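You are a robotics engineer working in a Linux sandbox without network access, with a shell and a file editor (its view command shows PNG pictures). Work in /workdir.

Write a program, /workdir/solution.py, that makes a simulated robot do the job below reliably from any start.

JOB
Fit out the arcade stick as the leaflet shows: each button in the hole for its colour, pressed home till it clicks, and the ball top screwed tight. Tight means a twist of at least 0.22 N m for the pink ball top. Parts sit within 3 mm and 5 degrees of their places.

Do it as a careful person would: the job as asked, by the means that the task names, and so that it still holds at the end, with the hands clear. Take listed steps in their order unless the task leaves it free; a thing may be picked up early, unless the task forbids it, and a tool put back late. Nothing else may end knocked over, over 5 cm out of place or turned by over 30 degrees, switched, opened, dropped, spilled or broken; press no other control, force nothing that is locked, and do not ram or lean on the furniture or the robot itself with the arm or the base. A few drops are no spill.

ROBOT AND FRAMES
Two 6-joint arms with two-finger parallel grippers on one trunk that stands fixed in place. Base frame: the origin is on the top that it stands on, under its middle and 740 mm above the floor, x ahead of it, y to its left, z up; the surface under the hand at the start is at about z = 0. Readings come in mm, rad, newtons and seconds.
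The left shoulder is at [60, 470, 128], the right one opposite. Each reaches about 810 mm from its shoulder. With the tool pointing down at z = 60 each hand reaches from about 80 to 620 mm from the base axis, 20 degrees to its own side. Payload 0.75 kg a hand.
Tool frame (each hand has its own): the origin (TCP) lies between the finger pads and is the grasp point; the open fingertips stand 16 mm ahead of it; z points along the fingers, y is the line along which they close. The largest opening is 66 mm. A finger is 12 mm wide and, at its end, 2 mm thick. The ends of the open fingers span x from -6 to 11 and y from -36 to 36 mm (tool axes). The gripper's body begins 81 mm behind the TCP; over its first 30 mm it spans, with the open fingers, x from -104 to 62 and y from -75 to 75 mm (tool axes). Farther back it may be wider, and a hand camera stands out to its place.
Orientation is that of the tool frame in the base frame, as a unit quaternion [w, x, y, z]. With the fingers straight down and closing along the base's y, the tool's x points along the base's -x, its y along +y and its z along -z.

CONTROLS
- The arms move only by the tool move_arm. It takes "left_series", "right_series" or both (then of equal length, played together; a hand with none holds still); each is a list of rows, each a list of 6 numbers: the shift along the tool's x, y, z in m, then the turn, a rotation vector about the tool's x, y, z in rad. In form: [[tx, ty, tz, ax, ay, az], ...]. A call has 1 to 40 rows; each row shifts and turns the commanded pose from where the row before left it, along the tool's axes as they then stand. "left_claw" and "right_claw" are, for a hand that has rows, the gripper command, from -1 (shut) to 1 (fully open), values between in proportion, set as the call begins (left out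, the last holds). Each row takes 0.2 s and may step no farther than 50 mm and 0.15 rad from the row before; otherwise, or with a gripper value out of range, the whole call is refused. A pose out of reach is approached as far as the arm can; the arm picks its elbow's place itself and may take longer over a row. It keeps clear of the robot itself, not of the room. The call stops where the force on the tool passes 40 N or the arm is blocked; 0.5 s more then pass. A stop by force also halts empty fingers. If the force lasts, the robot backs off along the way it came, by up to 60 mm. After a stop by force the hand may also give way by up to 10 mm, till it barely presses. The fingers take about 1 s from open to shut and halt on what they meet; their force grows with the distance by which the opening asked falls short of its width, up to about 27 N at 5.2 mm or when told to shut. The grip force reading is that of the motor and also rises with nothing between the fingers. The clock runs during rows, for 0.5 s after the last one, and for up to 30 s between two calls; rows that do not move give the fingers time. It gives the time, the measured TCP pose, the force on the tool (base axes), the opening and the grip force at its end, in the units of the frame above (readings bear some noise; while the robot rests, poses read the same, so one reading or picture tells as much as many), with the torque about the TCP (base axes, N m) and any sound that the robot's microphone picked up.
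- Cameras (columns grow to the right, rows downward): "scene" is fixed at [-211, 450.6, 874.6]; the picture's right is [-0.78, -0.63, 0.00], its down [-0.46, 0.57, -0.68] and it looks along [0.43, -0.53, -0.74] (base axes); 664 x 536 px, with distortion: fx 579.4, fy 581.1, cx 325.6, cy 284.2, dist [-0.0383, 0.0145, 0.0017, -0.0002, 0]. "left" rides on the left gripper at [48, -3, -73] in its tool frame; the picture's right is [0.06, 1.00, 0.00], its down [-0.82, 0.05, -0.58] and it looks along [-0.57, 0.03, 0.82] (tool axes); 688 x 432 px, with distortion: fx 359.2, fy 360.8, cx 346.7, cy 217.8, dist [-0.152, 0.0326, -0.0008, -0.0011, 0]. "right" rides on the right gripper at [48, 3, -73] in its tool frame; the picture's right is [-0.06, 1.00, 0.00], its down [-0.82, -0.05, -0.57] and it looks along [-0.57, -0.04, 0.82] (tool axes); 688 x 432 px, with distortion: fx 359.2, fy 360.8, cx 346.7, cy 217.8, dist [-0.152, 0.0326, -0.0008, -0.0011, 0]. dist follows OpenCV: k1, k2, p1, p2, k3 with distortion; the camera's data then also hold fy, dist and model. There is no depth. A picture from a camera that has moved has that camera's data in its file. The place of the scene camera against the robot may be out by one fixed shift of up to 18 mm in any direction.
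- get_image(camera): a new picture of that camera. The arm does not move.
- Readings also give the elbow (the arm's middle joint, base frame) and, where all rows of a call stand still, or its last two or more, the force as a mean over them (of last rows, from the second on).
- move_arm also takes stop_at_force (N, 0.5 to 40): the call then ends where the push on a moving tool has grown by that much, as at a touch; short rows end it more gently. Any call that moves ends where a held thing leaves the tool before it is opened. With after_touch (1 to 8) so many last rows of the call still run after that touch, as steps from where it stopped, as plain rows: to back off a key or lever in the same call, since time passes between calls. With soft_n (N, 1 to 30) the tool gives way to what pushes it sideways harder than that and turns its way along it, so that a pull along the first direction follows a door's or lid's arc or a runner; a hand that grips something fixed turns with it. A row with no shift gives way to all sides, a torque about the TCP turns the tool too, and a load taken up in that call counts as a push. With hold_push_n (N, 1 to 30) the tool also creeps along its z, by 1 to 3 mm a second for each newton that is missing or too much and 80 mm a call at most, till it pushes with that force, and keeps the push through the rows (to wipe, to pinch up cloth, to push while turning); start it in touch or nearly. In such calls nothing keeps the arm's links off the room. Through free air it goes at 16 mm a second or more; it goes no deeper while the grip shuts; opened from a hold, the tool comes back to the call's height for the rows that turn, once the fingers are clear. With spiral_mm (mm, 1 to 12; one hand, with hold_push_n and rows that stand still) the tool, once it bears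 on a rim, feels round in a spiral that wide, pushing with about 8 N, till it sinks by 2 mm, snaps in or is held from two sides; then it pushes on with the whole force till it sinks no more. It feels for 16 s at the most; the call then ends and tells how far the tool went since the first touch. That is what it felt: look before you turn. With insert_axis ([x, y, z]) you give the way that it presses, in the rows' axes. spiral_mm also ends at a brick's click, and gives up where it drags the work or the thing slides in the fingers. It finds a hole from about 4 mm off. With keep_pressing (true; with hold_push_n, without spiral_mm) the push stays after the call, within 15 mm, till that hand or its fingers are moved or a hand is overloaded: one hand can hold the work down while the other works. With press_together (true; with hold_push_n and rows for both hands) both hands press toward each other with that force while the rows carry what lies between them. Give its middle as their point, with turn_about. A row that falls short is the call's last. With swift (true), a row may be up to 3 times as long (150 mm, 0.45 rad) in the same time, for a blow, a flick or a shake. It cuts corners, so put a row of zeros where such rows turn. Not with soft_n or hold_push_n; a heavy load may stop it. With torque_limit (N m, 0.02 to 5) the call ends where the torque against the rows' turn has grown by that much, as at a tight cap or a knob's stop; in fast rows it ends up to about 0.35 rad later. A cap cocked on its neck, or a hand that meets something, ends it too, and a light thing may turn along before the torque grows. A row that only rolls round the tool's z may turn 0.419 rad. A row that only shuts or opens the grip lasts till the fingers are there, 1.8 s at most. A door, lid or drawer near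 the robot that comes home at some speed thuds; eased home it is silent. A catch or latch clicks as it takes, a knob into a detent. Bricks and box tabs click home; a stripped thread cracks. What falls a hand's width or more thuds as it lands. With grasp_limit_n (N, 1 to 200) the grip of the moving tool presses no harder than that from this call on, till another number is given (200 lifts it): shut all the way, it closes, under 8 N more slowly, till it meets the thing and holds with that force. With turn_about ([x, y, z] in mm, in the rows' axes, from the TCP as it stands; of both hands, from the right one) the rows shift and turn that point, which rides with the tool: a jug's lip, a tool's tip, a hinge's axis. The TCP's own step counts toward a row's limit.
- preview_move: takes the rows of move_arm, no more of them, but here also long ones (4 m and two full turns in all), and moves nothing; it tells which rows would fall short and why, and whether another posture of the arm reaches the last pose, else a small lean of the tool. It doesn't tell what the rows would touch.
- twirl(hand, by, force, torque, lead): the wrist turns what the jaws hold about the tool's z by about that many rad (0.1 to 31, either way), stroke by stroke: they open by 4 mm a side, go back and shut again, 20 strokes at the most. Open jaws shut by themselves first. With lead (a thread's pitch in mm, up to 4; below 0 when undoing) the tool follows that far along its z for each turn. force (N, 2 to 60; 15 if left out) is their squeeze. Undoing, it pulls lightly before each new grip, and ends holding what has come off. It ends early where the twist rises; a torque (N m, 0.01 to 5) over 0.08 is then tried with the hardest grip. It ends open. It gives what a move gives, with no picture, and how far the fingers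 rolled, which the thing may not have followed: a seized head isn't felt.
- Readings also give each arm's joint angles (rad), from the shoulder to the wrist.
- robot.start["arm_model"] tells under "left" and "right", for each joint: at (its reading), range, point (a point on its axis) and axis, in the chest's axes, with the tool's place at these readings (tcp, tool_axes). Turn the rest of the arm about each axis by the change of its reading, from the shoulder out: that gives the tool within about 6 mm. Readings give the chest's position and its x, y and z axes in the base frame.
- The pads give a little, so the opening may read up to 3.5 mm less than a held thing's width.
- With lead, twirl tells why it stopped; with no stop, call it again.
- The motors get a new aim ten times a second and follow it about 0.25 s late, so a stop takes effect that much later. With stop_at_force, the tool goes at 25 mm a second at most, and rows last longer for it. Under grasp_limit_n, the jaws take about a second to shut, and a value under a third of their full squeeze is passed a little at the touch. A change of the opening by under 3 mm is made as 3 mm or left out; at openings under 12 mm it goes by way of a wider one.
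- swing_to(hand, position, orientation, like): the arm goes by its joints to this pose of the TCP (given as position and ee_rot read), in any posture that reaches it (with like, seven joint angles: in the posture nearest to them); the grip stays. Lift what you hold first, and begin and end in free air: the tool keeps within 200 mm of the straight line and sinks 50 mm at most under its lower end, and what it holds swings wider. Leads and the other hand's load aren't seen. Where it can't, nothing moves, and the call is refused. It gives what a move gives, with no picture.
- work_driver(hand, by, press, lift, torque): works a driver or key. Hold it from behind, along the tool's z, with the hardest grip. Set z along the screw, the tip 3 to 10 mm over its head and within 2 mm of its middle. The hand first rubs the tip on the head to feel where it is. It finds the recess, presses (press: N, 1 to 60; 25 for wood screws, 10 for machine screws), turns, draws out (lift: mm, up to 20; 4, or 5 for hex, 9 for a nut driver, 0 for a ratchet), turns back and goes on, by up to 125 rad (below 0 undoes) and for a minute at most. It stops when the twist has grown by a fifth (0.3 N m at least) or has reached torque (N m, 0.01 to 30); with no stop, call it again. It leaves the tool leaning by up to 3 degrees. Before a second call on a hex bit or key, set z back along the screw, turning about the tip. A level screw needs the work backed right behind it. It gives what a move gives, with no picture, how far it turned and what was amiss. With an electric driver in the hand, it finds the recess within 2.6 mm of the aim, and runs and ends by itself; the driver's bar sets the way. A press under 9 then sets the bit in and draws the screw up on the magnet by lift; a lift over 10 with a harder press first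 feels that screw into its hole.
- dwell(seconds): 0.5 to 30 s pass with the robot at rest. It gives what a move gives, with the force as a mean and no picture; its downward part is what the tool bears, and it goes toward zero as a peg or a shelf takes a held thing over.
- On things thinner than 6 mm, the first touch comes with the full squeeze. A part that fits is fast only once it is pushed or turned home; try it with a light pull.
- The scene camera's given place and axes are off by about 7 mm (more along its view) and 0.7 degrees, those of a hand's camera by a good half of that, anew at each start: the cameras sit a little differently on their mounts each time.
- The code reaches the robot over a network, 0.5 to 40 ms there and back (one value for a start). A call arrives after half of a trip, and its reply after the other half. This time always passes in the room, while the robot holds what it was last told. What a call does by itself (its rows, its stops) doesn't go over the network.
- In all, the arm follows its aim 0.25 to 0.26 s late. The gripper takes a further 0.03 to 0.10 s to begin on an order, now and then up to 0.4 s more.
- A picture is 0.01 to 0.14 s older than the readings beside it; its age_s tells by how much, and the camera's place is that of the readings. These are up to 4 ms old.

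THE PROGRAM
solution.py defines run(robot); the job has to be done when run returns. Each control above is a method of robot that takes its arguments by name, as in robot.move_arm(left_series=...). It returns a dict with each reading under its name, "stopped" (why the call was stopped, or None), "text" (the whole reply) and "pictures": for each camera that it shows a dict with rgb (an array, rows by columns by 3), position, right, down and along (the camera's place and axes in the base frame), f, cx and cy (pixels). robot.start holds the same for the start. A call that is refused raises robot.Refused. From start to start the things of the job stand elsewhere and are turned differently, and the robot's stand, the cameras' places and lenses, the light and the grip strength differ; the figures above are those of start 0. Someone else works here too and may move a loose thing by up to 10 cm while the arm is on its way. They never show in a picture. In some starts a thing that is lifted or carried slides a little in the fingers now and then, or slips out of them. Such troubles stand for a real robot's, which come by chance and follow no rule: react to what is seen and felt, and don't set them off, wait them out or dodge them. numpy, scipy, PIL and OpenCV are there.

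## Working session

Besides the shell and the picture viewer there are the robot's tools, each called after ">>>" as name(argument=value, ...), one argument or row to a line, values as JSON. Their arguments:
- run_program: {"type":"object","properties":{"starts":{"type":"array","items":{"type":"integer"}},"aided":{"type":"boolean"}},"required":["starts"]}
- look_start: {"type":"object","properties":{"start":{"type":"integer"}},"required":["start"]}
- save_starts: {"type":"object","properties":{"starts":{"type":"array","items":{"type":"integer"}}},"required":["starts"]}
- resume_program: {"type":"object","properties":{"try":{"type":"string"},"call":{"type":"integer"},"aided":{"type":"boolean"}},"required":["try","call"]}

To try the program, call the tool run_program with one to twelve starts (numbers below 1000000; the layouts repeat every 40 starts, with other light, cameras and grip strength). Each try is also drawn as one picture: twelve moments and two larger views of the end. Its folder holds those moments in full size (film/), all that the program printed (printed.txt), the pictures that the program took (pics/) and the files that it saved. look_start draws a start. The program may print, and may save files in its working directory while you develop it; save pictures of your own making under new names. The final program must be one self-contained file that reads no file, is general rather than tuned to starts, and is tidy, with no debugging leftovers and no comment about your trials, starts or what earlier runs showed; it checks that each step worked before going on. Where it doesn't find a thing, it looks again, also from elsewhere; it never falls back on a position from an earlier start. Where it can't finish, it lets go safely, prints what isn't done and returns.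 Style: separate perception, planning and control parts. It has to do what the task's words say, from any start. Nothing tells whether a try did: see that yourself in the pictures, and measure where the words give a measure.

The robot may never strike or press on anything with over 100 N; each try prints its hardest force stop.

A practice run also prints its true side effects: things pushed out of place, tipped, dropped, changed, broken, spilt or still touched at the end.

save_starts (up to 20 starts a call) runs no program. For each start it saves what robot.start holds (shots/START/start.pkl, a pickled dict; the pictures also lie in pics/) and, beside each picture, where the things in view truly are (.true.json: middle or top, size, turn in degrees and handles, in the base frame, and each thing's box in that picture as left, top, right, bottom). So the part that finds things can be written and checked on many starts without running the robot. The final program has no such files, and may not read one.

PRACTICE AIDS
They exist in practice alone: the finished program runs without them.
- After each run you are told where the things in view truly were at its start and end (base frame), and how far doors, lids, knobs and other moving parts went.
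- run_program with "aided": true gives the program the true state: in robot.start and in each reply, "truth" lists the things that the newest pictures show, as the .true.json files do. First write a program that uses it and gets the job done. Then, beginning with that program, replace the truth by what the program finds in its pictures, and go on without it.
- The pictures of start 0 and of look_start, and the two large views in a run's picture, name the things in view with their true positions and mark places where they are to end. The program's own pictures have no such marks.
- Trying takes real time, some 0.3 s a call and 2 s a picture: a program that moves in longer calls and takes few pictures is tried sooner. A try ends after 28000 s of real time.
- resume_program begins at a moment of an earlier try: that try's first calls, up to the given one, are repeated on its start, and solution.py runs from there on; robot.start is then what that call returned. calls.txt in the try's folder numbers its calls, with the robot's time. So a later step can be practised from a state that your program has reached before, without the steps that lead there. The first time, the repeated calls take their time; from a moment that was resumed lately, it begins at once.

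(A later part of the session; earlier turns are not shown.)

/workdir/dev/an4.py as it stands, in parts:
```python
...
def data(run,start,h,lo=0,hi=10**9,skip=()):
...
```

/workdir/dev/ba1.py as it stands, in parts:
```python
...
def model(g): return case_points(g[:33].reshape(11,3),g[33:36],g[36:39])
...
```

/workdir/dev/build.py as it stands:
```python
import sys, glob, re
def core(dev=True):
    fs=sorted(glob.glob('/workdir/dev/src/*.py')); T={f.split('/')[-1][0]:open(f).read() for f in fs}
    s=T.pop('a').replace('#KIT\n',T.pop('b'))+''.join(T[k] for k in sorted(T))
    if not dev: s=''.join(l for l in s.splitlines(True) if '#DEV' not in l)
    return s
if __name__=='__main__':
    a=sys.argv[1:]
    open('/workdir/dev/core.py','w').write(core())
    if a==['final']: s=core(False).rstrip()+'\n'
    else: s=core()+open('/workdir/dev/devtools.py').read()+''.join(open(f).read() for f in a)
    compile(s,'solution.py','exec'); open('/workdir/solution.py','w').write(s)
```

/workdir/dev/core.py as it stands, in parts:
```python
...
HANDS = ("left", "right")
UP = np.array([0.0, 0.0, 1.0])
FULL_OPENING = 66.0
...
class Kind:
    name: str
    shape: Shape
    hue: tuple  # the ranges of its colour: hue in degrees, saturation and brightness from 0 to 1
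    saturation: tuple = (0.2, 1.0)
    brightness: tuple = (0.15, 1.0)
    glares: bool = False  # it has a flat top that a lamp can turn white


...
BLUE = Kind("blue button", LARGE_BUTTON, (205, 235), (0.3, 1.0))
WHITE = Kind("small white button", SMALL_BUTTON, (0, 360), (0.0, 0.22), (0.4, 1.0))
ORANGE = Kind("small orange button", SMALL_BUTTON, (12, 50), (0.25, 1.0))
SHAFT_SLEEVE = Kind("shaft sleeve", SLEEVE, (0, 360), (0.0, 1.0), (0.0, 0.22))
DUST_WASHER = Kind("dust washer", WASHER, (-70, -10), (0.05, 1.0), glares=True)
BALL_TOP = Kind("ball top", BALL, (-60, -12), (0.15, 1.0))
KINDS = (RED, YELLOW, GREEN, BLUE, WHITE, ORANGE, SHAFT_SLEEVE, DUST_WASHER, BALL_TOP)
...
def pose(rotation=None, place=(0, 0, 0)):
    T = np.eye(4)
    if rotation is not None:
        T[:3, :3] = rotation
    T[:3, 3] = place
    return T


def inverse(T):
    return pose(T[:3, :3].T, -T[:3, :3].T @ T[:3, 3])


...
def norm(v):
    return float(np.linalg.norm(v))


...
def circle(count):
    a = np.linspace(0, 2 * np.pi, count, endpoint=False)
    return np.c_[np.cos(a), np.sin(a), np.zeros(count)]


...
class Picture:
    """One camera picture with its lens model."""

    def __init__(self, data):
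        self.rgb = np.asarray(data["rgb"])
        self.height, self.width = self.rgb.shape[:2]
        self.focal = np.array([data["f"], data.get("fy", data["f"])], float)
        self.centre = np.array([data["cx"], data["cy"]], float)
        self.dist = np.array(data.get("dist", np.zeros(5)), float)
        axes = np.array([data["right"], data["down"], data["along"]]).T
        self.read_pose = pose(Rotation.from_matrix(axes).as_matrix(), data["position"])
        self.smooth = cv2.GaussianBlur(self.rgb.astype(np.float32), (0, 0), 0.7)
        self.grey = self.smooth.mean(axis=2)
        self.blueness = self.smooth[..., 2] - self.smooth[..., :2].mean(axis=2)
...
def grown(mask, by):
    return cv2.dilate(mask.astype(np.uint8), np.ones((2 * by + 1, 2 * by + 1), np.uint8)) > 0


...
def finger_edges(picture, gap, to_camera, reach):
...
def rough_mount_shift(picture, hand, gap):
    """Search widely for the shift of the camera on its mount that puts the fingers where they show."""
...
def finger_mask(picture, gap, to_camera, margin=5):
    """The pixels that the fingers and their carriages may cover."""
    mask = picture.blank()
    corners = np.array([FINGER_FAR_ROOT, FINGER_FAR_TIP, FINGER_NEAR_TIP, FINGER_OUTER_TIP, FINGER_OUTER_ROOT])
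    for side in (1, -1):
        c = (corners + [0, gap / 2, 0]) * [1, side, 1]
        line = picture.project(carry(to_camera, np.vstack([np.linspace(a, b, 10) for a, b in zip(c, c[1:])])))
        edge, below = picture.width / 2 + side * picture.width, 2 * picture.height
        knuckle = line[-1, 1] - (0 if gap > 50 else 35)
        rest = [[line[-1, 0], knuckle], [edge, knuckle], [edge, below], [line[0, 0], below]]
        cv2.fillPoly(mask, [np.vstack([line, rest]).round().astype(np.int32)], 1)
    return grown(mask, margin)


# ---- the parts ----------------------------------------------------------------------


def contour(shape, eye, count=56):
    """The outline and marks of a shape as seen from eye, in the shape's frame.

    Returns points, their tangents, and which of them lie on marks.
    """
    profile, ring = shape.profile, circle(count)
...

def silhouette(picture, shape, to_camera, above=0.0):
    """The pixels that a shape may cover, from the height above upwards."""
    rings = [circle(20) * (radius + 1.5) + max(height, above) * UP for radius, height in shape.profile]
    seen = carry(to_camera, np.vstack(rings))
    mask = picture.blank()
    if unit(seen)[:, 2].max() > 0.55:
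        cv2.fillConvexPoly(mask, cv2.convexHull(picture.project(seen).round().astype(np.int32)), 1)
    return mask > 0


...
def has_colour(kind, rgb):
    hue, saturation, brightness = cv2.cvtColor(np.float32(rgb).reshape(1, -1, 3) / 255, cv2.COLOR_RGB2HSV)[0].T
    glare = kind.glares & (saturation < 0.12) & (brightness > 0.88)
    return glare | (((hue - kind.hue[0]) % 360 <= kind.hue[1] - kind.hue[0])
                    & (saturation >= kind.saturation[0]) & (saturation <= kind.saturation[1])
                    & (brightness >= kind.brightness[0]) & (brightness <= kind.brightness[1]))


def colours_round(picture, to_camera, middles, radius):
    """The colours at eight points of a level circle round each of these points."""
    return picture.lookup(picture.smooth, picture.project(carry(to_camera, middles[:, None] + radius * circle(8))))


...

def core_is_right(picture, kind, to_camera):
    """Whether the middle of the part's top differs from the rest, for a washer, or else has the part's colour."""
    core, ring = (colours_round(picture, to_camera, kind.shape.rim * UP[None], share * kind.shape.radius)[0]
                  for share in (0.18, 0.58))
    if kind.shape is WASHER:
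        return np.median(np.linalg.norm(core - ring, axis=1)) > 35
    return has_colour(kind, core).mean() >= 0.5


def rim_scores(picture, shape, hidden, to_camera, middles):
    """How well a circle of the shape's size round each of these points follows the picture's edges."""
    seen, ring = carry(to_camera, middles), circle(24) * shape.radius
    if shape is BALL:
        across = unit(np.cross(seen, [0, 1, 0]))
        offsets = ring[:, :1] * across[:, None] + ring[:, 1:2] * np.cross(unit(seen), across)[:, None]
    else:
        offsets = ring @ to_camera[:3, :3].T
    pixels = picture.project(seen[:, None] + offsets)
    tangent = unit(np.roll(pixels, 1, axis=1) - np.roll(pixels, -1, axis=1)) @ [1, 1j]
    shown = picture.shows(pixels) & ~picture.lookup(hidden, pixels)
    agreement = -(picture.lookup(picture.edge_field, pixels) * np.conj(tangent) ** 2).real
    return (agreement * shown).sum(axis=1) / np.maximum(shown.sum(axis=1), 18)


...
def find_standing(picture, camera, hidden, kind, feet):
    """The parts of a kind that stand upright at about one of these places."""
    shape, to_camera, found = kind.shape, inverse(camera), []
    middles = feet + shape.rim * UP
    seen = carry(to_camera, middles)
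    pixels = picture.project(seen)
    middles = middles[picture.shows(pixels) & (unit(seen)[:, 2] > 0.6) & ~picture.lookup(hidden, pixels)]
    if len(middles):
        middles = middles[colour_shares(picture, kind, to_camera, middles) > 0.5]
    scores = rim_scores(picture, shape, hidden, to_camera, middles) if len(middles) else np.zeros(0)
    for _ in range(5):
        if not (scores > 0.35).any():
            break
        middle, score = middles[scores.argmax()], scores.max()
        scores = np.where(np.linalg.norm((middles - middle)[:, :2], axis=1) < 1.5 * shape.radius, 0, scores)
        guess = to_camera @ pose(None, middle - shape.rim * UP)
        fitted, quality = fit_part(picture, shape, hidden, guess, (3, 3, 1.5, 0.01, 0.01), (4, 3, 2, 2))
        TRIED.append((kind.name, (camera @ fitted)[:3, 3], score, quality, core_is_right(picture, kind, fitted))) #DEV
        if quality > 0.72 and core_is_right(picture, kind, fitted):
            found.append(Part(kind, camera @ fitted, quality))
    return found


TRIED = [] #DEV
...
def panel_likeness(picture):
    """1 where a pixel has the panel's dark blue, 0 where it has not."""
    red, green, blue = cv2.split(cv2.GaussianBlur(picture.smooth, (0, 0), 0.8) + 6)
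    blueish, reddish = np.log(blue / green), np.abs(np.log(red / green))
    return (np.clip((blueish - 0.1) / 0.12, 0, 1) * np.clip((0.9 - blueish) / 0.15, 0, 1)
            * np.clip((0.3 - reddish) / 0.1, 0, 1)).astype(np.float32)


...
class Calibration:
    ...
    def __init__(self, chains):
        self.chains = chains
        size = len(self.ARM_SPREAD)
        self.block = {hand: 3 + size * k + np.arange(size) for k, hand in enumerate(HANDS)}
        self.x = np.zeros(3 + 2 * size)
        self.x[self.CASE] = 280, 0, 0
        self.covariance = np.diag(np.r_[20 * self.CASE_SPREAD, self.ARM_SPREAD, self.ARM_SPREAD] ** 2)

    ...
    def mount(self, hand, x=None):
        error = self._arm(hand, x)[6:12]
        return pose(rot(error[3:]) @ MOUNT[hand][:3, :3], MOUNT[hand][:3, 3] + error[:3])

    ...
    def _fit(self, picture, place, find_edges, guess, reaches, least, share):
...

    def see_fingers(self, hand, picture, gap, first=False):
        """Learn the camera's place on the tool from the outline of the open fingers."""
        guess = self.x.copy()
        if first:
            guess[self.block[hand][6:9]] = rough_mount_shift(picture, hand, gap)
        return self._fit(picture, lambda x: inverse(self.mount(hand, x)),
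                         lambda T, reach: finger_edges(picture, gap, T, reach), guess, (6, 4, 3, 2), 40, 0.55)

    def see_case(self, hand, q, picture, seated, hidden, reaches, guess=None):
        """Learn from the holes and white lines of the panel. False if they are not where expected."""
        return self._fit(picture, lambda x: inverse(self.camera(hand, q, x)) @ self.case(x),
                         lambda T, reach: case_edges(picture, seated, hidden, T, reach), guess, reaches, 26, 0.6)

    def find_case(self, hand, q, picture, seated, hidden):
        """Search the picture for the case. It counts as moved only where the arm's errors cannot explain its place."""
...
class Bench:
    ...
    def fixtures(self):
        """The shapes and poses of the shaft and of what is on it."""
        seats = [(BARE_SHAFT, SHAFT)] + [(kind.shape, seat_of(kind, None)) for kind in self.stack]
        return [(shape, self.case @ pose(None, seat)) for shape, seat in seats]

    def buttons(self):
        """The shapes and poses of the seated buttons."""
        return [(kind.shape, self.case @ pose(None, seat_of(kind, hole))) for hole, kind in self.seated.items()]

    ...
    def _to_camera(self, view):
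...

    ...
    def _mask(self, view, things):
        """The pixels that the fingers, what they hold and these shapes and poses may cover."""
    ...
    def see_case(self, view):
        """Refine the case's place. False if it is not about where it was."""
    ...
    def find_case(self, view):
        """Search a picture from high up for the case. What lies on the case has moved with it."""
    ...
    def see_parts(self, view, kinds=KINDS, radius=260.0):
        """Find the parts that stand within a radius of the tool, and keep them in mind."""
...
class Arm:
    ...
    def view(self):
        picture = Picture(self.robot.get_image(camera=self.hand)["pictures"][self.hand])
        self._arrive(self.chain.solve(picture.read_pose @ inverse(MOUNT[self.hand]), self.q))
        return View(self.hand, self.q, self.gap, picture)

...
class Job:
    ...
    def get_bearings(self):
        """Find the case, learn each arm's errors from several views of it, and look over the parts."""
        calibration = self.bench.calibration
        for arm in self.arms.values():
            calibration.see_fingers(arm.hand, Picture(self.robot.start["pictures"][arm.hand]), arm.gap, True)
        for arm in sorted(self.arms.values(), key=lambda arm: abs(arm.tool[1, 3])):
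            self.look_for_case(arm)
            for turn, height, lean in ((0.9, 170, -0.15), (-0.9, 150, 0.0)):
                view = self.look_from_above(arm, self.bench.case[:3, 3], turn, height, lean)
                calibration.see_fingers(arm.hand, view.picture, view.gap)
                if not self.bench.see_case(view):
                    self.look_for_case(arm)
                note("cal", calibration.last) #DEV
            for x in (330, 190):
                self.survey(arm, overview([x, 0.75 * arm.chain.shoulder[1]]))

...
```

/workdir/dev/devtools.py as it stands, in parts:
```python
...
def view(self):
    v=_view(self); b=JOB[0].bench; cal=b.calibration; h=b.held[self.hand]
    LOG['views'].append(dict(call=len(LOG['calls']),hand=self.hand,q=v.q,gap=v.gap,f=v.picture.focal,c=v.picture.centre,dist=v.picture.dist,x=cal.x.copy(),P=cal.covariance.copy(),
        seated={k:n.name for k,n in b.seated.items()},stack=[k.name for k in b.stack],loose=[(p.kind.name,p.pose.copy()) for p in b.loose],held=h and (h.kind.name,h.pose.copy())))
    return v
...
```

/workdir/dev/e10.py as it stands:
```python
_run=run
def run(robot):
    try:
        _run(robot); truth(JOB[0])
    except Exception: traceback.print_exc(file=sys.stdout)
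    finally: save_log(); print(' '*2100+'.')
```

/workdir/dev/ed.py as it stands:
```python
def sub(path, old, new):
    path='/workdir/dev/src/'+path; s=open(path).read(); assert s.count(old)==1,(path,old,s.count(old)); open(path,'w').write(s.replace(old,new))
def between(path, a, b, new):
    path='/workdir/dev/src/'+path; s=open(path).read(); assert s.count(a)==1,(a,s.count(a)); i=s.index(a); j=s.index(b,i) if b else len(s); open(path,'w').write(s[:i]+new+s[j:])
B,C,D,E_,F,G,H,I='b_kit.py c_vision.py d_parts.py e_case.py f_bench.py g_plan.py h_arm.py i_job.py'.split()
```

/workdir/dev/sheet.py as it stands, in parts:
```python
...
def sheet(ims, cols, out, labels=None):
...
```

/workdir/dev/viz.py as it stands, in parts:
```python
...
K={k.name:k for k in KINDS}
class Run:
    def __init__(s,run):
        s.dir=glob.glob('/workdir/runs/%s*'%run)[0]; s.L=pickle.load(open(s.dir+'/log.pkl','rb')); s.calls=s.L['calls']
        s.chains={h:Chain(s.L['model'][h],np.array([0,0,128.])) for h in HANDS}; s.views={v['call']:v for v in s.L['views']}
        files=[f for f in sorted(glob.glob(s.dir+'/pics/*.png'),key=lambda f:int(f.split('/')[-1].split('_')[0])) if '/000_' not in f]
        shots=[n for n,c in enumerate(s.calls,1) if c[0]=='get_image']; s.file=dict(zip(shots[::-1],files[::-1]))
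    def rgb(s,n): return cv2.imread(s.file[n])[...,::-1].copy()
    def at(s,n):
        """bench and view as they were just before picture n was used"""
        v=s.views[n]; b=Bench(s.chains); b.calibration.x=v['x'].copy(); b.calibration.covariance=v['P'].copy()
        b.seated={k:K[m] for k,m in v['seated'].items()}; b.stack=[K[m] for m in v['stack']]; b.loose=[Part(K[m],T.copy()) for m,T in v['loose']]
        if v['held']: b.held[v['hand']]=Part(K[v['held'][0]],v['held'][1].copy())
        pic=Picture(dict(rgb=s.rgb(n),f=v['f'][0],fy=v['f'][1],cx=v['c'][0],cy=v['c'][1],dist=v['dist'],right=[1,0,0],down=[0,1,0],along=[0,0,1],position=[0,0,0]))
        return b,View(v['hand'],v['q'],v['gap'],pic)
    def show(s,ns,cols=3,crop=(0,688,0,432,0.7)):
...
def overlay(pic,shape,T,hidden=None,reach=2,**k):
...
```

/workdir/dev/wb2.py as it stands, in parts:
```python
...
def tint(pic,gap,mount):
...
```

View /workdir/dev/a.png

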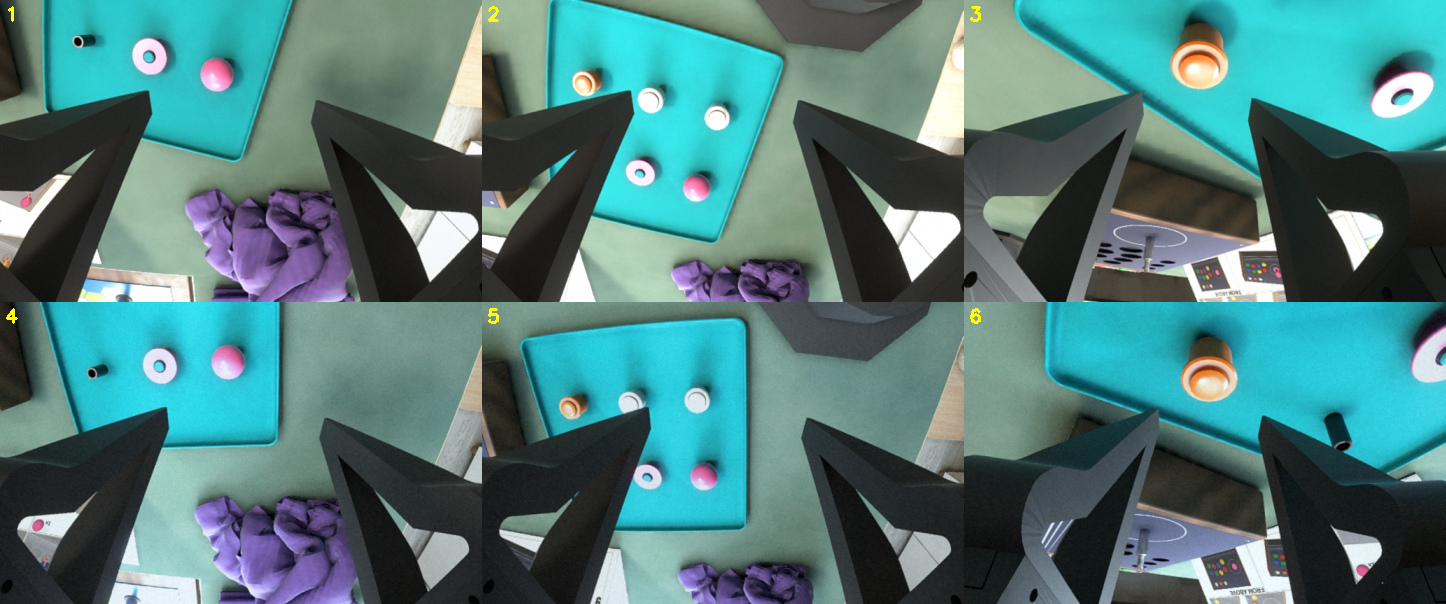

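```bash
cd /workdir/dev && python3 - <<'E'
from ed import *
sub(C,'''    """One camera picture with its lens model."""

    def __init__(self, data):
        self.rgb = np.asarray(data["rgb"])
''','''    """One camera picture with its lens model. The tint is the colour that grey has in it."""

    def __init__(self, data, tint=np.ones(3)):
        self.rgb = np.minimum(data["rgb"] * (tint.max() / tint), 255)
''')
sub(C,'''    return grown(mask, margin)

''','''    return grown(mask, margin)


def finger_tint(picture, gap, to_camera):
    """The colour that the grey fingers have in a picture."""
    inside = ~grown(~finger_mask(picture, gap, to_camera, 0), 8)
    inside[int(0.7 * picture.height):] = False
    colours = picture.smooth[inside]
    return colours[colours.max(axis=1) < 2 * np.median(colours) + 20].mean(axis=0) + 6

''')
between(E_,'    def see_fingers(','    def see_case(','''    def meet_camera(self, hand, picture, gap):
        """Learn a camera's place on the tool and its tint from its first picture."""
        guess = self.x.copy()
        guess[self.block[hand][6:9]] = rough_mount_shift(picture, hand, gap)
        self.tint[hand] = finger_tint(picture, gap, inverse(self.mount(hand, guess)))
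        self.see_fingers(hand, picture, gap, guess)

    def see_fingers(self, hand, picture, gap, guess=None):
        """Learn the camera's place on the tool from the outline of the open fingers."""
        return self._fit(picture, lambda x: inverse(self.mount(hand, x)),
                         lambda T, reach: finger_edges(picture, gap, T, reach), guess, (6, 4, 3, 2), 40, 0.55)

''')
sub(E_,'''        self.chains = chains
''','''        self.chains = chains
        self.tint = dict.fromkeys(HANDS, np.ones(3))
''')
sub(H,'''["pictures"][self.hand])
''','''["pictures"][self.hand], self.calibration.tint[self.hand])
''')
sub(I,'''            calibration.see_fingers(arm.hand, Picture(self.robot.start["pictures"][arm.hand]), arm.gap, True)
''','''            calibration.meet_camera(arm.hand, Picture(self.robot.start["pictures"][arm.hand]), FULL_OPENING)
''')
sub(E_,"blueish - 0.1) / 0.12","blueish - 0.11) / 0.12")
s=open('devtools.py').read().replace("x=cal.x.copy(),","x=cal.x.copy(),tint=cal.tint[self.hand],"); open('devtools.py','w').write(s)
s=open('viz.py').read()
s=s.replace("""        pic=Picture(dict(rgb=s.rgb(n),f=v['f'][0],fy=v['f'][1],cx=v['c'][0],cy=v['c'][1],dist=v['dist'],right=[1,0,0],down=[0,1,0],along=[0,0,1],position=[0,0,0]))
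""","""        data=dict(f=v['f'][0],fy=v['f'][1],cx=v['c'][0],cy=v['c'][1],dist=v['dist'],right=[1,0,0],down=[0,1,0],along=[0,0,1],position=[0,0,0])
        if 'tint' not in v:
            if v['hand'] not in s.tints: s.tints[v['hand']]=finger_tint(Picture(dict(data,rgb=cv2.imread('/workdir/shots/%s/pics/000_%s.png'%(s.dir.split('start')[1],v['hand']))[...,::-1].copy())),66,inverse(b.calibration.mount(v['hand'])))
            v['tint']=s.tints[v['hand']]
        pic=Picture(dict(data,rgb=s.rgb(n)),v['tint'])
""").replace("s.calls=s.L['calls']","s.calls=s.L['calls']; s.tints={}")
open('viz.py','w').write(s)
E
cd .. && python3 dev/build.py dev/e10.py && cat > dev/col.py <<'E'
"""collect fitted parts in all part-search views, with their silhouette colours"""
import sys,time,collections; sys.path.insert(0,'dev')
from viz import *
import core
out=[]
for a in sys.argv[1:]:
  for d in sorted(glob.glob('runs/%s*'%a)):
    R=Run(d.split('/')[-1]); txt=open(d+'/printed.txt').read()
    ns=sorted({int(m) for m in re.findall(r'\[(\d+) \d+s\] (?:survey|hover)',txt)})
    for n in ns:
        if n not in R.views: continue
        b,v=R.at(n); tr=R.calls[n-1][2].get('truth',[]); core.TRIED.clear()
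        hid=b._mask(v,b.fixtures()+b.buttons()); tc=b._to_camera(v)
        b.see_parts(v,radius=260 if 'survey' in txt.split('[%d '%n)[1][:20] else 130)
        for name,foot,score,q,core_ok in core.TRIED:
            if q<0.6: continue
            sh=K[name].shape; T=tc@pose(None,foot)
            near=min(tr,key=lambda t:norm(np.array(t['centre'])-foot-sh.height/2*UP),default=None)
            true=near['name'] if near and norm(np.array(near['centre'])-foot-sh.height/2*UP)<16 else None
            m=~grown(~silhouette(v.picture,sh,T),int(3*v.picture.focal[0]/T[2,3])+1)&~hid
            out.append(dict(run=d.split('/')[-1],n=n,kind=name,true=true,q=q,core=core_ok,dist=T[2,3],foot=foot,T=T,px=v.picture.smooth[m][::max(1,m.sum()//300)]))
pickle.dump(out,open('/tmp/col_%s.pkl'%sys.argv[1],'wb'))
E
(python3 dev/col.py 022 021 &  python3 dev/col.py 026 027; wait) 2>&1 | tail -5; python3 - <<'E'
import sys,collections; sys.path.insert(0,'/workdir/dev')
from viz import *
O=pickle.load(open('/tmp/col_022.pkl','rb'))+pickle.load(open('/tmp/col_026.pkl','rb'))
G=collections.defaultdict(list)
for o in O:
    if o['q']>0.72 and len(o['px']): G[(o['kind'],str(o['true']))].append(o)
for k in sorted(G):
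    v=G[k]; sh=np.array([has_colour(K[k[0]],o['px']).mean() for o in v]); x=''
    if 'white' in k[0]: x=np.percentile([has_colour(ORANGE,o['px']).mean() for o in v],[0,1,50,99,100])
    print('%-20s %-22s'%k,len(v),'core ok',sum(o['core'] for o in v),np.percentile(sh,[0,1,10,50,100]),x)
E
```

```text
ball top             None                   16 core ok 8 [0.17 0.25 0.75 0.86 0.88] 
ball top             dust washer            28 core ok 3 [0.15 0.15 0.15 0.57 0.84] 
ball top             pink ball top          146 core ok 146 [0.42 0.55 0.65 0.84 1.  ] 
blue button          blue arcade button     162 core ok 162 [0.86 0.87 0.94 0.98 1.  ] 
dust washer          dust washer            152 core ok 152 [0.4  0.51 0.75 0.81 0.88] 
dust washer          pink ball top          3 core ok 2 [1. 1. 1. 1. 1.] 
green button         green arcade button    211 core ok 208 [0.72 0.77 0.91 0.97 1.  ] 
red button           red arcade button      170 core ok 170 [0.63 0.89 0.96 0.99 1.  ] 
shaft sleeve         None                   3 core ok 2 [0.11 0.11 0.11 0.12 0.4 ] 
shaft sleeve         shaft sleeve           70 core ok 70 [0.41 0.43 0.56 0.8  1.  ] 
small orange button  None                   1 core ok 1 [0.61 0.61 0.61 0.61 0.61] 
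small orange button  small orange button    74 core ok 64 [0.53 0.55 0.79 0.92 1.  ] 
small orange button  yellow arcade button   2 core ok 1 [0.39 0.39 0.41 0.51 0.63] 
small white button   None                   17 core ok 4 [0.51 0.51 0.52 0.62 0.71] [0.   0.   0.   0.33 0.4 ]
small white button   small orange button    1 core ok 1 [0.4 0.4 0.4 0.4 0.4] [0.53 0.53 0.53 0.53 0.53]
small white button   small white button     131 core ok 131 [0.67 0.7  0.82 0.97 1.  ] [0. 0. 0. 0. 0.]
small white button   yellow arcade button   1 core ok 0 [0.56 0.56 0.56 0.56 0.56] [0.43 0.43 0.43 0.43 0.43]
yellow button        yellow arcade button   163 core ok 162 [0.66 0.76 0.9  0.98 1.  ] 
```

```bash
cd /workdir && cat > dev/col2.py <<'E'
import sys,collections; sys.path.insert(0,'/workdir/dev')
from viz import *
O=pickle.load(open('/tmp/col_022.pkl','rb'))+pickle.load(open('/tmp/col_026.pkl','rb'))
same=lambda o: o['true'] and o['kind'].split()[-2] in o['true'] and (('small' in o['kind'])==('small' in o['true']))
bad=[o for o in O if o['q']>0.72 and o['core']!=bool(same(o))]
ims=[];names=[]
for o in bad:
    R=Run(o['run']); b,v=R.at(o['n']); v.picture.rgb=v.picture.rgb.astype(np.uint8)
    ims.append(overlay(v.picture,K[o['kind']].shape,o['T'],size=170,pad=14)); names.append('%d %s%s'%(len(ims),'+' if o['core'] else '-',o['kind'].split()[-2][:6]))
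    print(len(ims),o['run'][4:],o['n'],o['kind'],'|',o['true'],'q%.2f'%o['q'],o['foot'].round(),'d%.0f'%o['dist'],'share %.2f'%has_colour(K[o['kind']],o['px']).mean())
sheet(ims,9,'dev/a.png',names)
E
python3 dev/col2.py
```

```text
1 start16 20 small orange button | small orange button q0.96 [236. 175.   6.] d292 share 0.87
2 start16 306 shaft sleeve | None q0.74 [281. 119.   0.] d206 share 0.12
3 start17 10 green button | green arcade button q0.87 [ 293. -388.    0.] d263 share 0.72
4 start17 20 dust washer | pink ball top q0.73 [335. 227.  14.] d267 share 1.00
5 start17 22 small orange button | small orange button q0.96 [222.  92.   6.] d280 share 0.93
6 start17 84 ball top | dust washer q0.77 [323. 158.   3.] d211 share 0.63
7 start19 18 green button | green arcade button q0.82 [ 301. -384.   -2.] d264 share 0.76
8 start11 334 small white button | None q0.73 [ 211. -105.   55.] d247 share 0.58
9 start11 338 ball top | None q0.76 [202. -46.  56.] d232 share 0.80
10 start11 352 small white button | None q0.75 [ 212. -106.   54.] d242 share 0.51
11 start11 356 ball top | None q0.77 [201. -48.  58.] d230 share 0.84
12 start11 370 ball top | None q0.81 [202. -45.  57.] d233 share 0.84
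13 start11 380 small white button | None q0.81 [ 212. -107.   53.] d242 share 0.55
14 start11 384 ball top | None q0.78 [203. -45.  56.] d233 share 0.86
15 start11 398 ball top | None q0.79 [201. -47.  59.] d231 share 0.86
16 start11 408 small white button | None q0.74 [ 212. -105.   55.] d241 share 0.62
17 start11 412 ball top | None q0.81 [202. -45.  58.] d234 share 0.71
18 start11 426 ball top | None q0.77 [201. -45.  58.] d232 share 0.85
19 start11 440 ball top | None q0.80 [202. -47.  58.] d232 share 0.81
20 start13 10 yellow button | yellow arcade button q0.77 [ 302. -430.    2.] d319 share 0.66
21 start9 22 small orange button | small orange button q0.96 [232.  95.   8.] d277 share 0.76
22 start9 24 small orange button | small orange button q0.97 [232.  97.   7.] d184 share 0.85
23 start18 10 small orange button | yellow arcade button q0.77 [ 298. -430.   -1.] d332 share 0.63
24 start19 18 green button | green arcade button q0.85 [ 303. -384.   -1.] d265 share 0.77
25 start19 22 small orange button | small orange button q0.99 [237.  76.   6.] d167 share 0.82
26 start21 20 small orange button | small orange button q0.95 [237. 152.  10.] d277 share 0.83
27 start22 20 dust washer | pink ball top q0.73 [324. 306.  14.] d319 share 1.00
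28 start22 97 ball top | dust washer q0.79 [314. 238.  -0.] d213 share 0.52
29 start23 20 small white button | small orange button q0.94 [212. 210.   7.] d276 share 0.40
30 start23 20 small orange button | small orange button q0.94 [212. 210.   6.] d276 share 0.53
31 start24 20 small orange button | small orange button q0.98 [247. 151.   5.] d293 share 0.84
32 start25 10 small orange button | None q0.74 [ 282. -421.    2.] d316 share 0.61
33 start25 59 small orange button | small orange button q0.98 [245. 143.   7.] d128 share 0.80
34 start25 298 shaft sleeve | None q0.73 [394. 109.  -1.] d228 share 0.11
35 start26 90 ball top | dust washer q0.91 [301. 237.   1.] d202 share 0.29
36 start21 20 small orange button | small orange button q0.95 [235. 156.   9.] d278 share 0.81
```

View /workdir/dev/a.png

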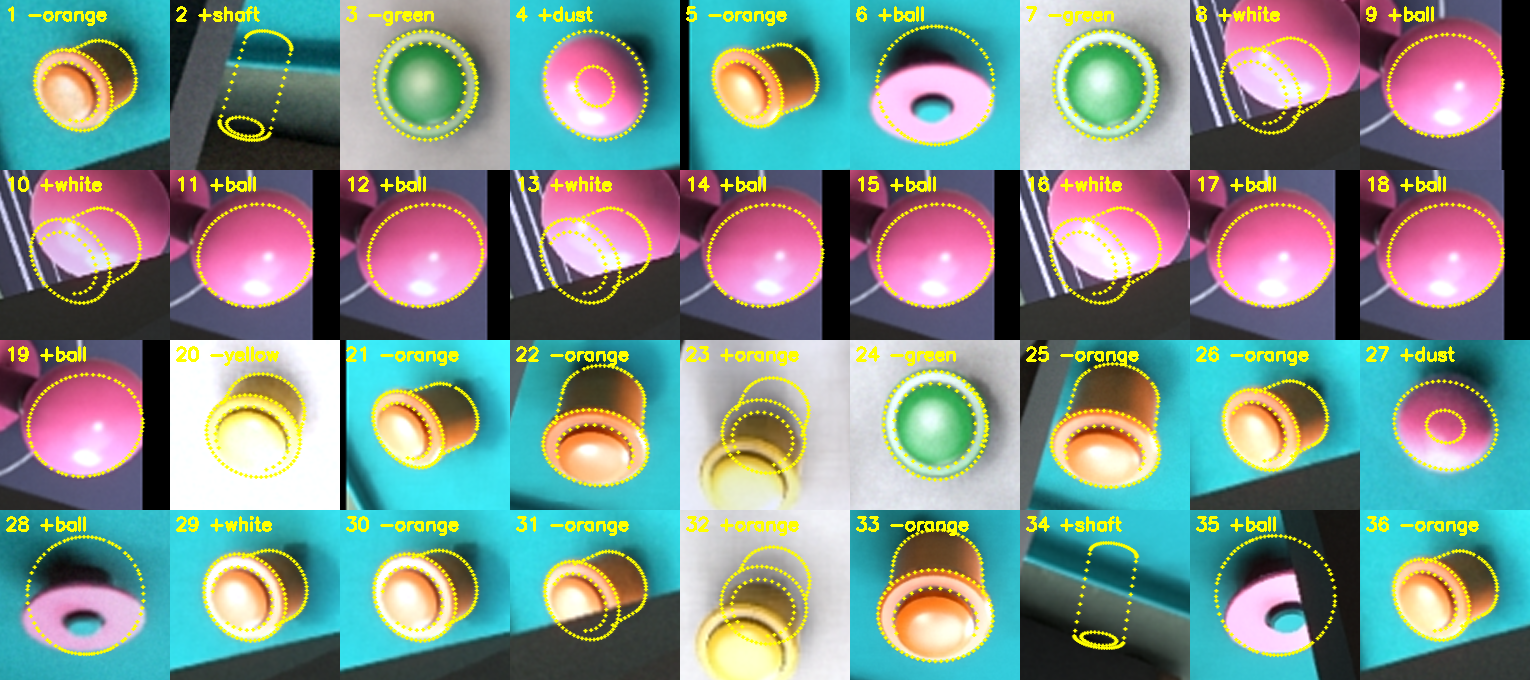

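```bash
cd /workdir/dev && python3 - <<'E'
from ed import *
sub(D,'''def silhouette(picture, shape, to_camera, above=0.0):
    """The pixels that a shape may cover, from the height above upwards."""
    rings = [circle(20) * (radius + 1.5) +''','''def silhouette(picture, shape, to_camera, above=0.0, margin=1.5):
    """The pixels that a shape may cover, from the height above upwards."""
    rings = [circle(20) * (radius + margin) +''')
between(D,'def core_is_right(','def rim_scores','''def colour_is_right(picture, kind, hidden, to_camera):
    """Whether a part with this pose has the kind's colour. The washer and the ball top differ in their middles."""
    colours = picture.smooth[silhouette(picture, kind.shape, to_camera, margin=-1.5) & ~hidden]
    if len(colours) < 30 or has_colour(kind, colours).mean() < 0.35:
        return False
    core, ring = (colours_round(picture, to_camera, kind.shape.rim * UP[None], share * kind.shape.radius)[0]
                  for share in (0.18, 0.58))
    if kind is DUST_WASHER:
        return np.median(np.linalg.norm(core - ring, axis=1)) > 35
    if kind is BALL_TOP:
        return has_colour(kind, core).mean() >= 0.5
    return kind is not WHITE or has_colour(ORANGE, colours).mean() < 0.1


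''')
sub(D,"quality, core_is_right(picture, kind, fitted))) #DEV","quality, colour_is_right(picture, kind, hidden, fitted))) #DEV")
sub(D,"and core_is_right(picture, kind, fitted):","and colour_is_right(picture, kind, hidden, fitted):")
sub(D,"middles) > 0.5]","middles) > 0.4]")
sub(B,'SMALL_BUTTON, (12, 50)','SMALL_BUTTON, (5, 42)')
E
cd .. && python3 dev/build.py dev/e10.py && (python3 dev/col.py 022 021 &  python3 dev/col.py 026 027; wait) 2>&1 | tail -5; python3 dev/col2.py | grep -v start11; python3 - <<'E'
import sys,collections; sys.path.insert(0,'/workdir/dev')
from viz import *
O=pickle.load(open('/tmp/col_022.pkl','rb'))+pickle.load(open('/tmp/col_026.pkl','rb'))
G=collections.defaultdict(list)
for o in O:
    if o['q']>0.72 and len(o['px']) and o['core']: G[(o['kind'],str(o['true']))].append(o)
print({k[0]:len(v) for k,v in G.items() if k[0].split()[-2] in k[1]})
R=Run('027_start33')
for n in (2,14,16,18):
    b,v=R.at(n); print(n,b.find_case(v),b.calibration.score)
E
```

```text
1 start10 48 shaft sleeve | shaft sleeve q0.92 [352.  72.   2.] d302 share 0.41
3 start16 10 small white button | None q0.81 [ 358. -383.    2.] d357 share 0.47
4 start16 10 small white button | None q0.73 [ 280. -384.    3.] d321 share 0.59
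5 start16 18 shaft sleeve | shaft sleeve q0.73 [334. 193.   3.] d278 share 0.43
6 start16 50 shaft sleeve | shaft sleeve q1.00 [336. 184.   3.] d291 share 0.21
7 start17 20 dust washer | pink ball top q0.73 [335. 227.  14.] d267 share 1.00
8 start17 57 dust washer | None q0.77 [324. 209.  15.] d230 share 0.46
9 start17 84 ball top | dust washer q0.77 [323. 158.   3.] d211 share 0.63
10 start18 12 small white button | red arcade button q0.73 [ 300. -385.    3.] d328 share 0.53
11 start19 18 green button | green arcade button q0.74 [ 372. -448.    3.] d294 share 0.38
12 start20 12 blue button | None q0.73 [ 340. -387.    2.] d337 share 0.38
25 start14 374 ball top | pink ball top q0.78 [330. 290.   4.] d248 share 0.27
26 start18 10 small white button | None q0.73 [ 363. -292.    7.] d350 share 0.46
27 start18 10 small white button | green arcade button q0.74 [ 291. -291.    3.] d321 share 0.51
28 start18 10 small orange button | yellow arcade button q0.77 [ 298. -430.   -1.] d332 share 0.52
29 start19 54 dust washer | None q0.72 [309. 219.  15.] d228 share 0.38
30 start22 10 small white button | None q0.75 [ 349. -350.    5.] d333 share 0.58
31 start22 10 small white button | None q0.72 [ 252. -340.    5.] d289 share 0.64
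32 start22 20 dust washer | pink ball top q0.73 [324. 306.  14.] d319 share 1.00
33 start22 97 ball top | dust washer q0.79 [314. 238.  -0.] d213 share 0.52
34 start25 10 small white button | None q0.72 [ 275. -351.    2.] d310 share 0.60
35 start25 10 small orange button | None q0.74 [ 282. -421.    2.] d316 share 0.42
36 start25 20 small orange button | None q0.80 [235. 153.   1.] d291 share 0.41
37 start26 21 small white button | None q0.72 [ 350. -353.    6.] d351 share 0.51
38 start26 21 small white button | None q0.72 [ 277. -355.    4.] d321 share 0.60
39 start27 10 green button | None q0.78 [ 354. -407.    2.] d351 share 0.38
40 start27 10 small white button | None q0.75 [ 352. -404.    6.] d346 share 0.48
41 start27 10 small white button | None q0.73 [ 354. -336.    4.] d347 share 0.43
42 start27 10 small white button | None q0.79 [ 273. -424.    2.] d315 share 0.61
43 start27 10 small white button | blue arcade button q0.75 [ 211. -473.    1.] d289 share 0.43
44 start28 10 small white button | None q0.74 [ 348. -380.    3.] d341 share 0.44
{'red button': 170, 'yellow button': 163, 'green button': 210, 'blue button': 162, 'dust washer': 152, 'ball top': 146, 'small white button': 131, 'small orange button': 76, 'shaft sleeve': 80}
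2 True (0.5137779116630554, True, np.float64(0.7311800960174779))
14 True (0.6856597661972046, True, np.float64(5.557641763228764))
16 True (0.6399133205413818, True, np.float64(5.706400286676694))
18 True (0.6423442959785461, True, np.float64(5.653592409219584))
```

```bash
cd /workdir/dev && python3 - <<'E'
from ed import *
sub(B,'''    glares: bool''','''    share: float = 0.48  # at least this share of its picture has that colour
    glares: bool''')
sub(B,"(0.0, 0.22), (0.4, 1.0))","(0.0, 0.22), (0.4, 1.0), 0.65)")
sub(B,"(0.0, 1.0), (0.0, 0.22))","(0.0, 1.0), (0.0, 0.25), 0.25)")
sub(B,"(0.05, 1.0), glares=True)","(0.05, 1.0), share=0.4, glares=True)")
sub(B,"(-60, -12), (0.15, 1.0))","(-60, -12), (0.15, 1.0), share=0.35)")
sub(D,"mean() < 0.35:","mean() < kind.share:")
E
cd .. && python3 dev/build.py dev/e10.py && (python3 dev/col.py 022 021 &  python3 dev/col.py 026 027; wait) 2>&1 | tail -5; python3 dev/col2.py | grep -v start11
```

```text
1 start16 50 shaft sleeve | shaft sleeve q1.00 [336. 184.   3.] d291 share 0.22
2 start17 20 dust washer | pink ball top q0.73 [335. 227.  14.] d267 share 1.00
3 start17 57 dust washer | None q0.77 [324. 209.  15.] d230 share 0.46
4 start17 84 ball top | dust washer q0.77 [323. 158.   3.] d211 share 0.63
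5 start19 18 green button | green arcade button q0.74 [ 372. -448.    3.] d294 share 0.38
6 start10 20 shaft sleeve | None q0.72 [327. 243.   1.] d278 share 0.33
15 start12 20 small orange button | small orange button q0.75 [233. 170.   0.] d295 share 0.41
16 start14 337 shaft sleeve | None q0.73 [ 344. -260.    5.] d288 share 0.31
17 start14 374 ball top | pink ball top q0.78 [330. 290.   4.] d248 share 0.27
18 start19 18 green button | green arcade button q0.72 [ 376. -450.    3.] d297 share 0.47
19 start22 20 dust washer | pink ball top q0.73 [324. 306.  14.] d319 share 1.00
20 start22 97 ball top | dust washer q0.79 [314. 238.  -0.] d213 share 0.52
21 start26 11 small orange button | small orange button q0.82 [217. 154.   3.] d277 share 0.38
```

>>> run_program(
  starts=[29,30,31,32,33,34,35,36,37,38,39,41],
  aided=true,
)

```text
start 29: the program ran to its end; ended at 741 s after 405 calls; force stops 0; side effects: none; picture: runs/028_start29/film.png
truly, at the start (base frame, mm): arcade stick case middle [257.0, -50.0, 44.0], turned -180.0 degrees; shaft sleeve middle [340.0, 167.0, 17.0], turned -85.0 degrees; dust washer middle [333.0, 242.0, 17.0], turned -85.0 degrees; red arcade button middle [275.0, -362.0, 18.0], turned 88.0 degrees; yellow arcade button middle [217.0, -294.0, 18.0], turned -90.0 degrees; green arcade button middle [367.0, -369.0, 18.0], turned -90.0 degrees; blue arcade button middle [217.0, -444.0, 18.0], turned -90.0 degrees; yellow arcade button middle [292.0, -444.0, 18.0], turned -90.0 degrees; blue arcade button middle [367.0, -294.0, 18.0], turned -90.0 degrees; red arcade button middle [217.0, -369.0, 18.0], turned -90.0 degrees; green arcade button middle [292.0, -294.0, 18.0], turned -90.0 degrees; small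 white button middle [233.0, 232.0, 18.0], turned -85.0 degrees; small orange button middle [240.0, 157.0, 18.0], turned -85.0 degrees; small white button middle [226.0, 307.0, 18.0], turned -85.0 degrees; pink ball top middle [325.0, 316.0, 20.0], turned -85.0 degrees; purple t-shirt middle [592.0, 438.0, 44.0], its own corners (two of the hem, then the upper outer ends) [[498.0, 430.0, 3.0], [602.0, 456.0, 2.0], [511.0, 309.0, 12.0], [523.0, 497.0, 1.0]], the middle of its top edge [702.0, 406.0, 5.0], 12% lying open
truly, at the end (base frame, mm): arcade stick case middle [257.0, -51.0, 44.0], turned 180.0 degrees; shaft sleeve middle [342.0, -43.0, 66.0], turned -109.0 degrees; dust washer middle [341.0, -43.0, 55.0], turned -106.0 degrees; red arcade button middle [195.0, -20.0, 48.0], turned 131.0 degrees; yellow arcade button middle [269.0, -7.0, 48.0], turned -74.0 degrees; green arcade button middle [195.0, -60.0, 48.0], turned -34.0 degrees; blue arcade button middle [232.0, -20.0, 48.0], turned -34.0 degrees; yellow arcade button middle [232.0, -60.0, 48.0], turned -31.0 degrees; blue arcade button middle [158.0, -53.0, 48.0], turned -46.0 degrees; red arcade button middle [269.0, -47.0, 48.0], turned -61.0 degrees; green arcade button middle [158.0, -13.0, 48.0], turned -48.0 degrees; small white button middle [232.0, -117.0, 48.0], turned -102.0 degrees; small orange button middle [195.0, -117.0, 48.0], turned -84.0 degrees; small white button middle [158.0, -117.0, 48.0], turned -99.0 degrees; pink ball top middle [342.0, -44.0, 95.0], turned -156.0 degrees; white button tray middle [307.0, -374.0, 6.0], turned -90.0 degrees
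-117.0, 48.0] in case [63.21 63.79 -6.  ] [34.0, 62.0] tilt 0 yaw -84.0
   truth small white button [158.0, -117.0, 48.0] in case [100.21  63.68  -6.  ] [34.0, 62.0] tilt 0 yaw -99.0
   truth pink ball top [342.0, -44.0, 95.0] in case [-84.    -8.79  41.  ] [79.0, 112.0] tilt 0 yaw -156.0
   truth white button tray [307.0, -374.0, 6.0] in case [-48.05 321.11 -48.  ] [0.0, 12.0] tilt 0 yaw -90.0
                                                                                                                                                                                                                                                                                                                                                                                                                                                                                                                                                                                                                                                                                                                                                                                                                                                                                                                                                                                                                                                                                                                                                                                                                                                                                                                                                                                                                                                                                                                                                                                                                                                                                                                                                                                                                                                                                                                                                                                                                                                                                  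                                                                                                  .

start 30: the program ran to its end; ended at 778 s after 430 calls; force stops 0; side effects: none; picture: runs/028_start30/film.png
truly, at the start (base frame, mm): arcade stick case middle [232.0, -75.0, 44.0], turned -169.0 degrees; shaft sleeve middle [345.0, 155.0, 17.0], turned -81.0 degrees; dust washer middle [333.0, 229.0, 17.0], turned -81.0 degrees; red arcade button middle [357.0, -407.0, 18.0], turned -15.0 degrees; yellow arcade button middle [225.0, -280.0, 18.0], turned -90.0 degrees; green arcade button middle [375.0, -355.0, 18.0], turned -90.0 degrees; blue arcade button middle [225.0, -430.0, 18.0], turned -90.0 degrees; yellow arcade button middle [300.0, -430.0, 18.0], turned -90.0 degrees; blue arcade button middle [375.0, -280.0, 18.0], turned -90.0 degrees; red arcade button middle [225.0, -355.0, 18.0], turned -90.0 degrees; green arcade button middle [300.0, -280.0, 18.0], turned -90.0 degrees; small orange button middle [246.0, 139.0, 18.0], turned -81.0 degrees; small white button middle [223.0, 288.0, 18.0], turned -81.0 degrees; pink ball top middle [321.0, 303.0, 20.0], turned -81.0 degrees; white button tray middle [315.0, -360.0, 6.0], turned -90.0 degrees; purple t-shirt middle [592.0, 438.0, 44.0], its own corners (two of the hem, then the upper outer ends) [[498.0, 430.0, 3.0], [602.0, 456.0, 2.0], [511.0, 309.0, 12.0], [523.0, 497.0, 1.0]], the middle of its top edge [702.0, 406.0, 5.0], 12% lying open
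truly, at the end (base frame, mm): arcade stick case middle [233.0, -76.0, 44.0], turned -169.0 degrees; shaft sleeve middle [314.0, -52.0, 66.0], turned -91.0 degrees; red arcade button middle [244.0, -70.0, 48.0], turned 21.0 degrees; yellow arcade button middle [236.0, -31.0, 48.0], turned -70.0 degrees; green arcade button middle [128.0, -58.0, 48.0], turned -29.0 degrees; blue arcade button middle [202.0, -51.0, 48.0], turned -16.0 degrees; yellow arcade button middle [210.0, -90.0, 48.0], turned -33.0 degrees; blue arcade button middle [136.0, -97.0, 48.0], turned -48.0 degrees; red arcade button middle [166.0, -58.0, 48.0], turned -48.0 degrees; green arcade button middle [173.0, -97.0, 48.0], turned -53.0 degrees; small white button middle [220.0, -146.0, 48.0], turned -107.0 degrees; small orange button middle [184.0, -153.0, 48.0], turned -90.0 degrees; small white button middle [148.0, -160.0, 48.0], turned -92.0 degrees; pink ball top middle [315.0, -53.0, 95.0], turned 174.0 degrees; white button tray middle [315.0, -360.0, 6.0], turned -90.0 degrees; teal lever tray middle [291.0, 226.0, 11.0], turned -81.0 degrees
.0, -153.0, 48.0] in case [61.8  66.16 -6.  ] [34.0, 62.0] tilt 0 yaw -90.0
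   truth small white button [148.0, -160.0, 48.0] in case [98.47 66.15 -6.  ] [34.0, 62.0] tilt 0 yaw -92.0
   truth pink ball top [315.0, -53.0, 95.0] in case [-85.9   -6.97  41.  ] [79.0, 112.0] tilt 0 yaw 174.0
   truth white button tray [315.0, -360.0, 6.0] in case [-27.24 294.37 -48.  ] [0.0, 12.0] tilt 0 yaw -90.0
                                                                                                                                                                                                                                                                                                                                                                                                                                                                                                                                                                                                                                                                                                                                                                                                                                                                                                                                                                                                                                                                                                                                                                                                                                                                                                                                                                                                                                                                                                                                                                                                                                                                                                                                                                                                                                                                                                                                                                                                                                                                                                                                                              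                      .

start 31: the program ran to its end; ended at 780 s after 439 calls; force stops 0; side effects: none; picture: runs/028_start31/film.png
truly, at the start (base frame, mm): arcade stick case middle [314.0, -56.0, 44.0], turned -92.0 degrees; shaft sleeve middle [327.0, 190.0, 17.0], turned -80.0 degrees; dust washer middle [314.0, 263.0, 17.0], turned -80.0 degrees; red arcade button middle [292.0, -372.0, 18.0], turned -90.0 degrees; yellow arcade button middle [217.0, -297.0, 18.0], turned -90.0 degrees; green arcade button middle [367.0, -373.0, 18.0], turned -90.0 degrees; blue arcade button middle [216.0, -447.0, 18.0], turned -90.0 degrees; yellow arcade button middle [291.0, -447.0, 18.0], turned -90.0 degrees; blue arcade button middle [367.0, -298.0, 18.0], turned -90.0 degrees; red arcade button middle [217.0, -372.0, 18.0], turned -90.0 degrees; green arcade button middle [292.0, -297.0, 18.0], turned -90.0 degrees; small white button middle [215.0, 246.0, 18.0], turned -80.0 degrees; small orange button middle [229.0, 172.0, 18.0], turned -80.0 degrees; small white button middle [202.0, 319.0, 18.0], turned -80.0 degrees; pink ball top middle [300.0, 337.0, 20.0], turned -80.0 degrees; arcade stick leaflet middle [574.0, -29.0, 133.0], turned -91.0 degrees
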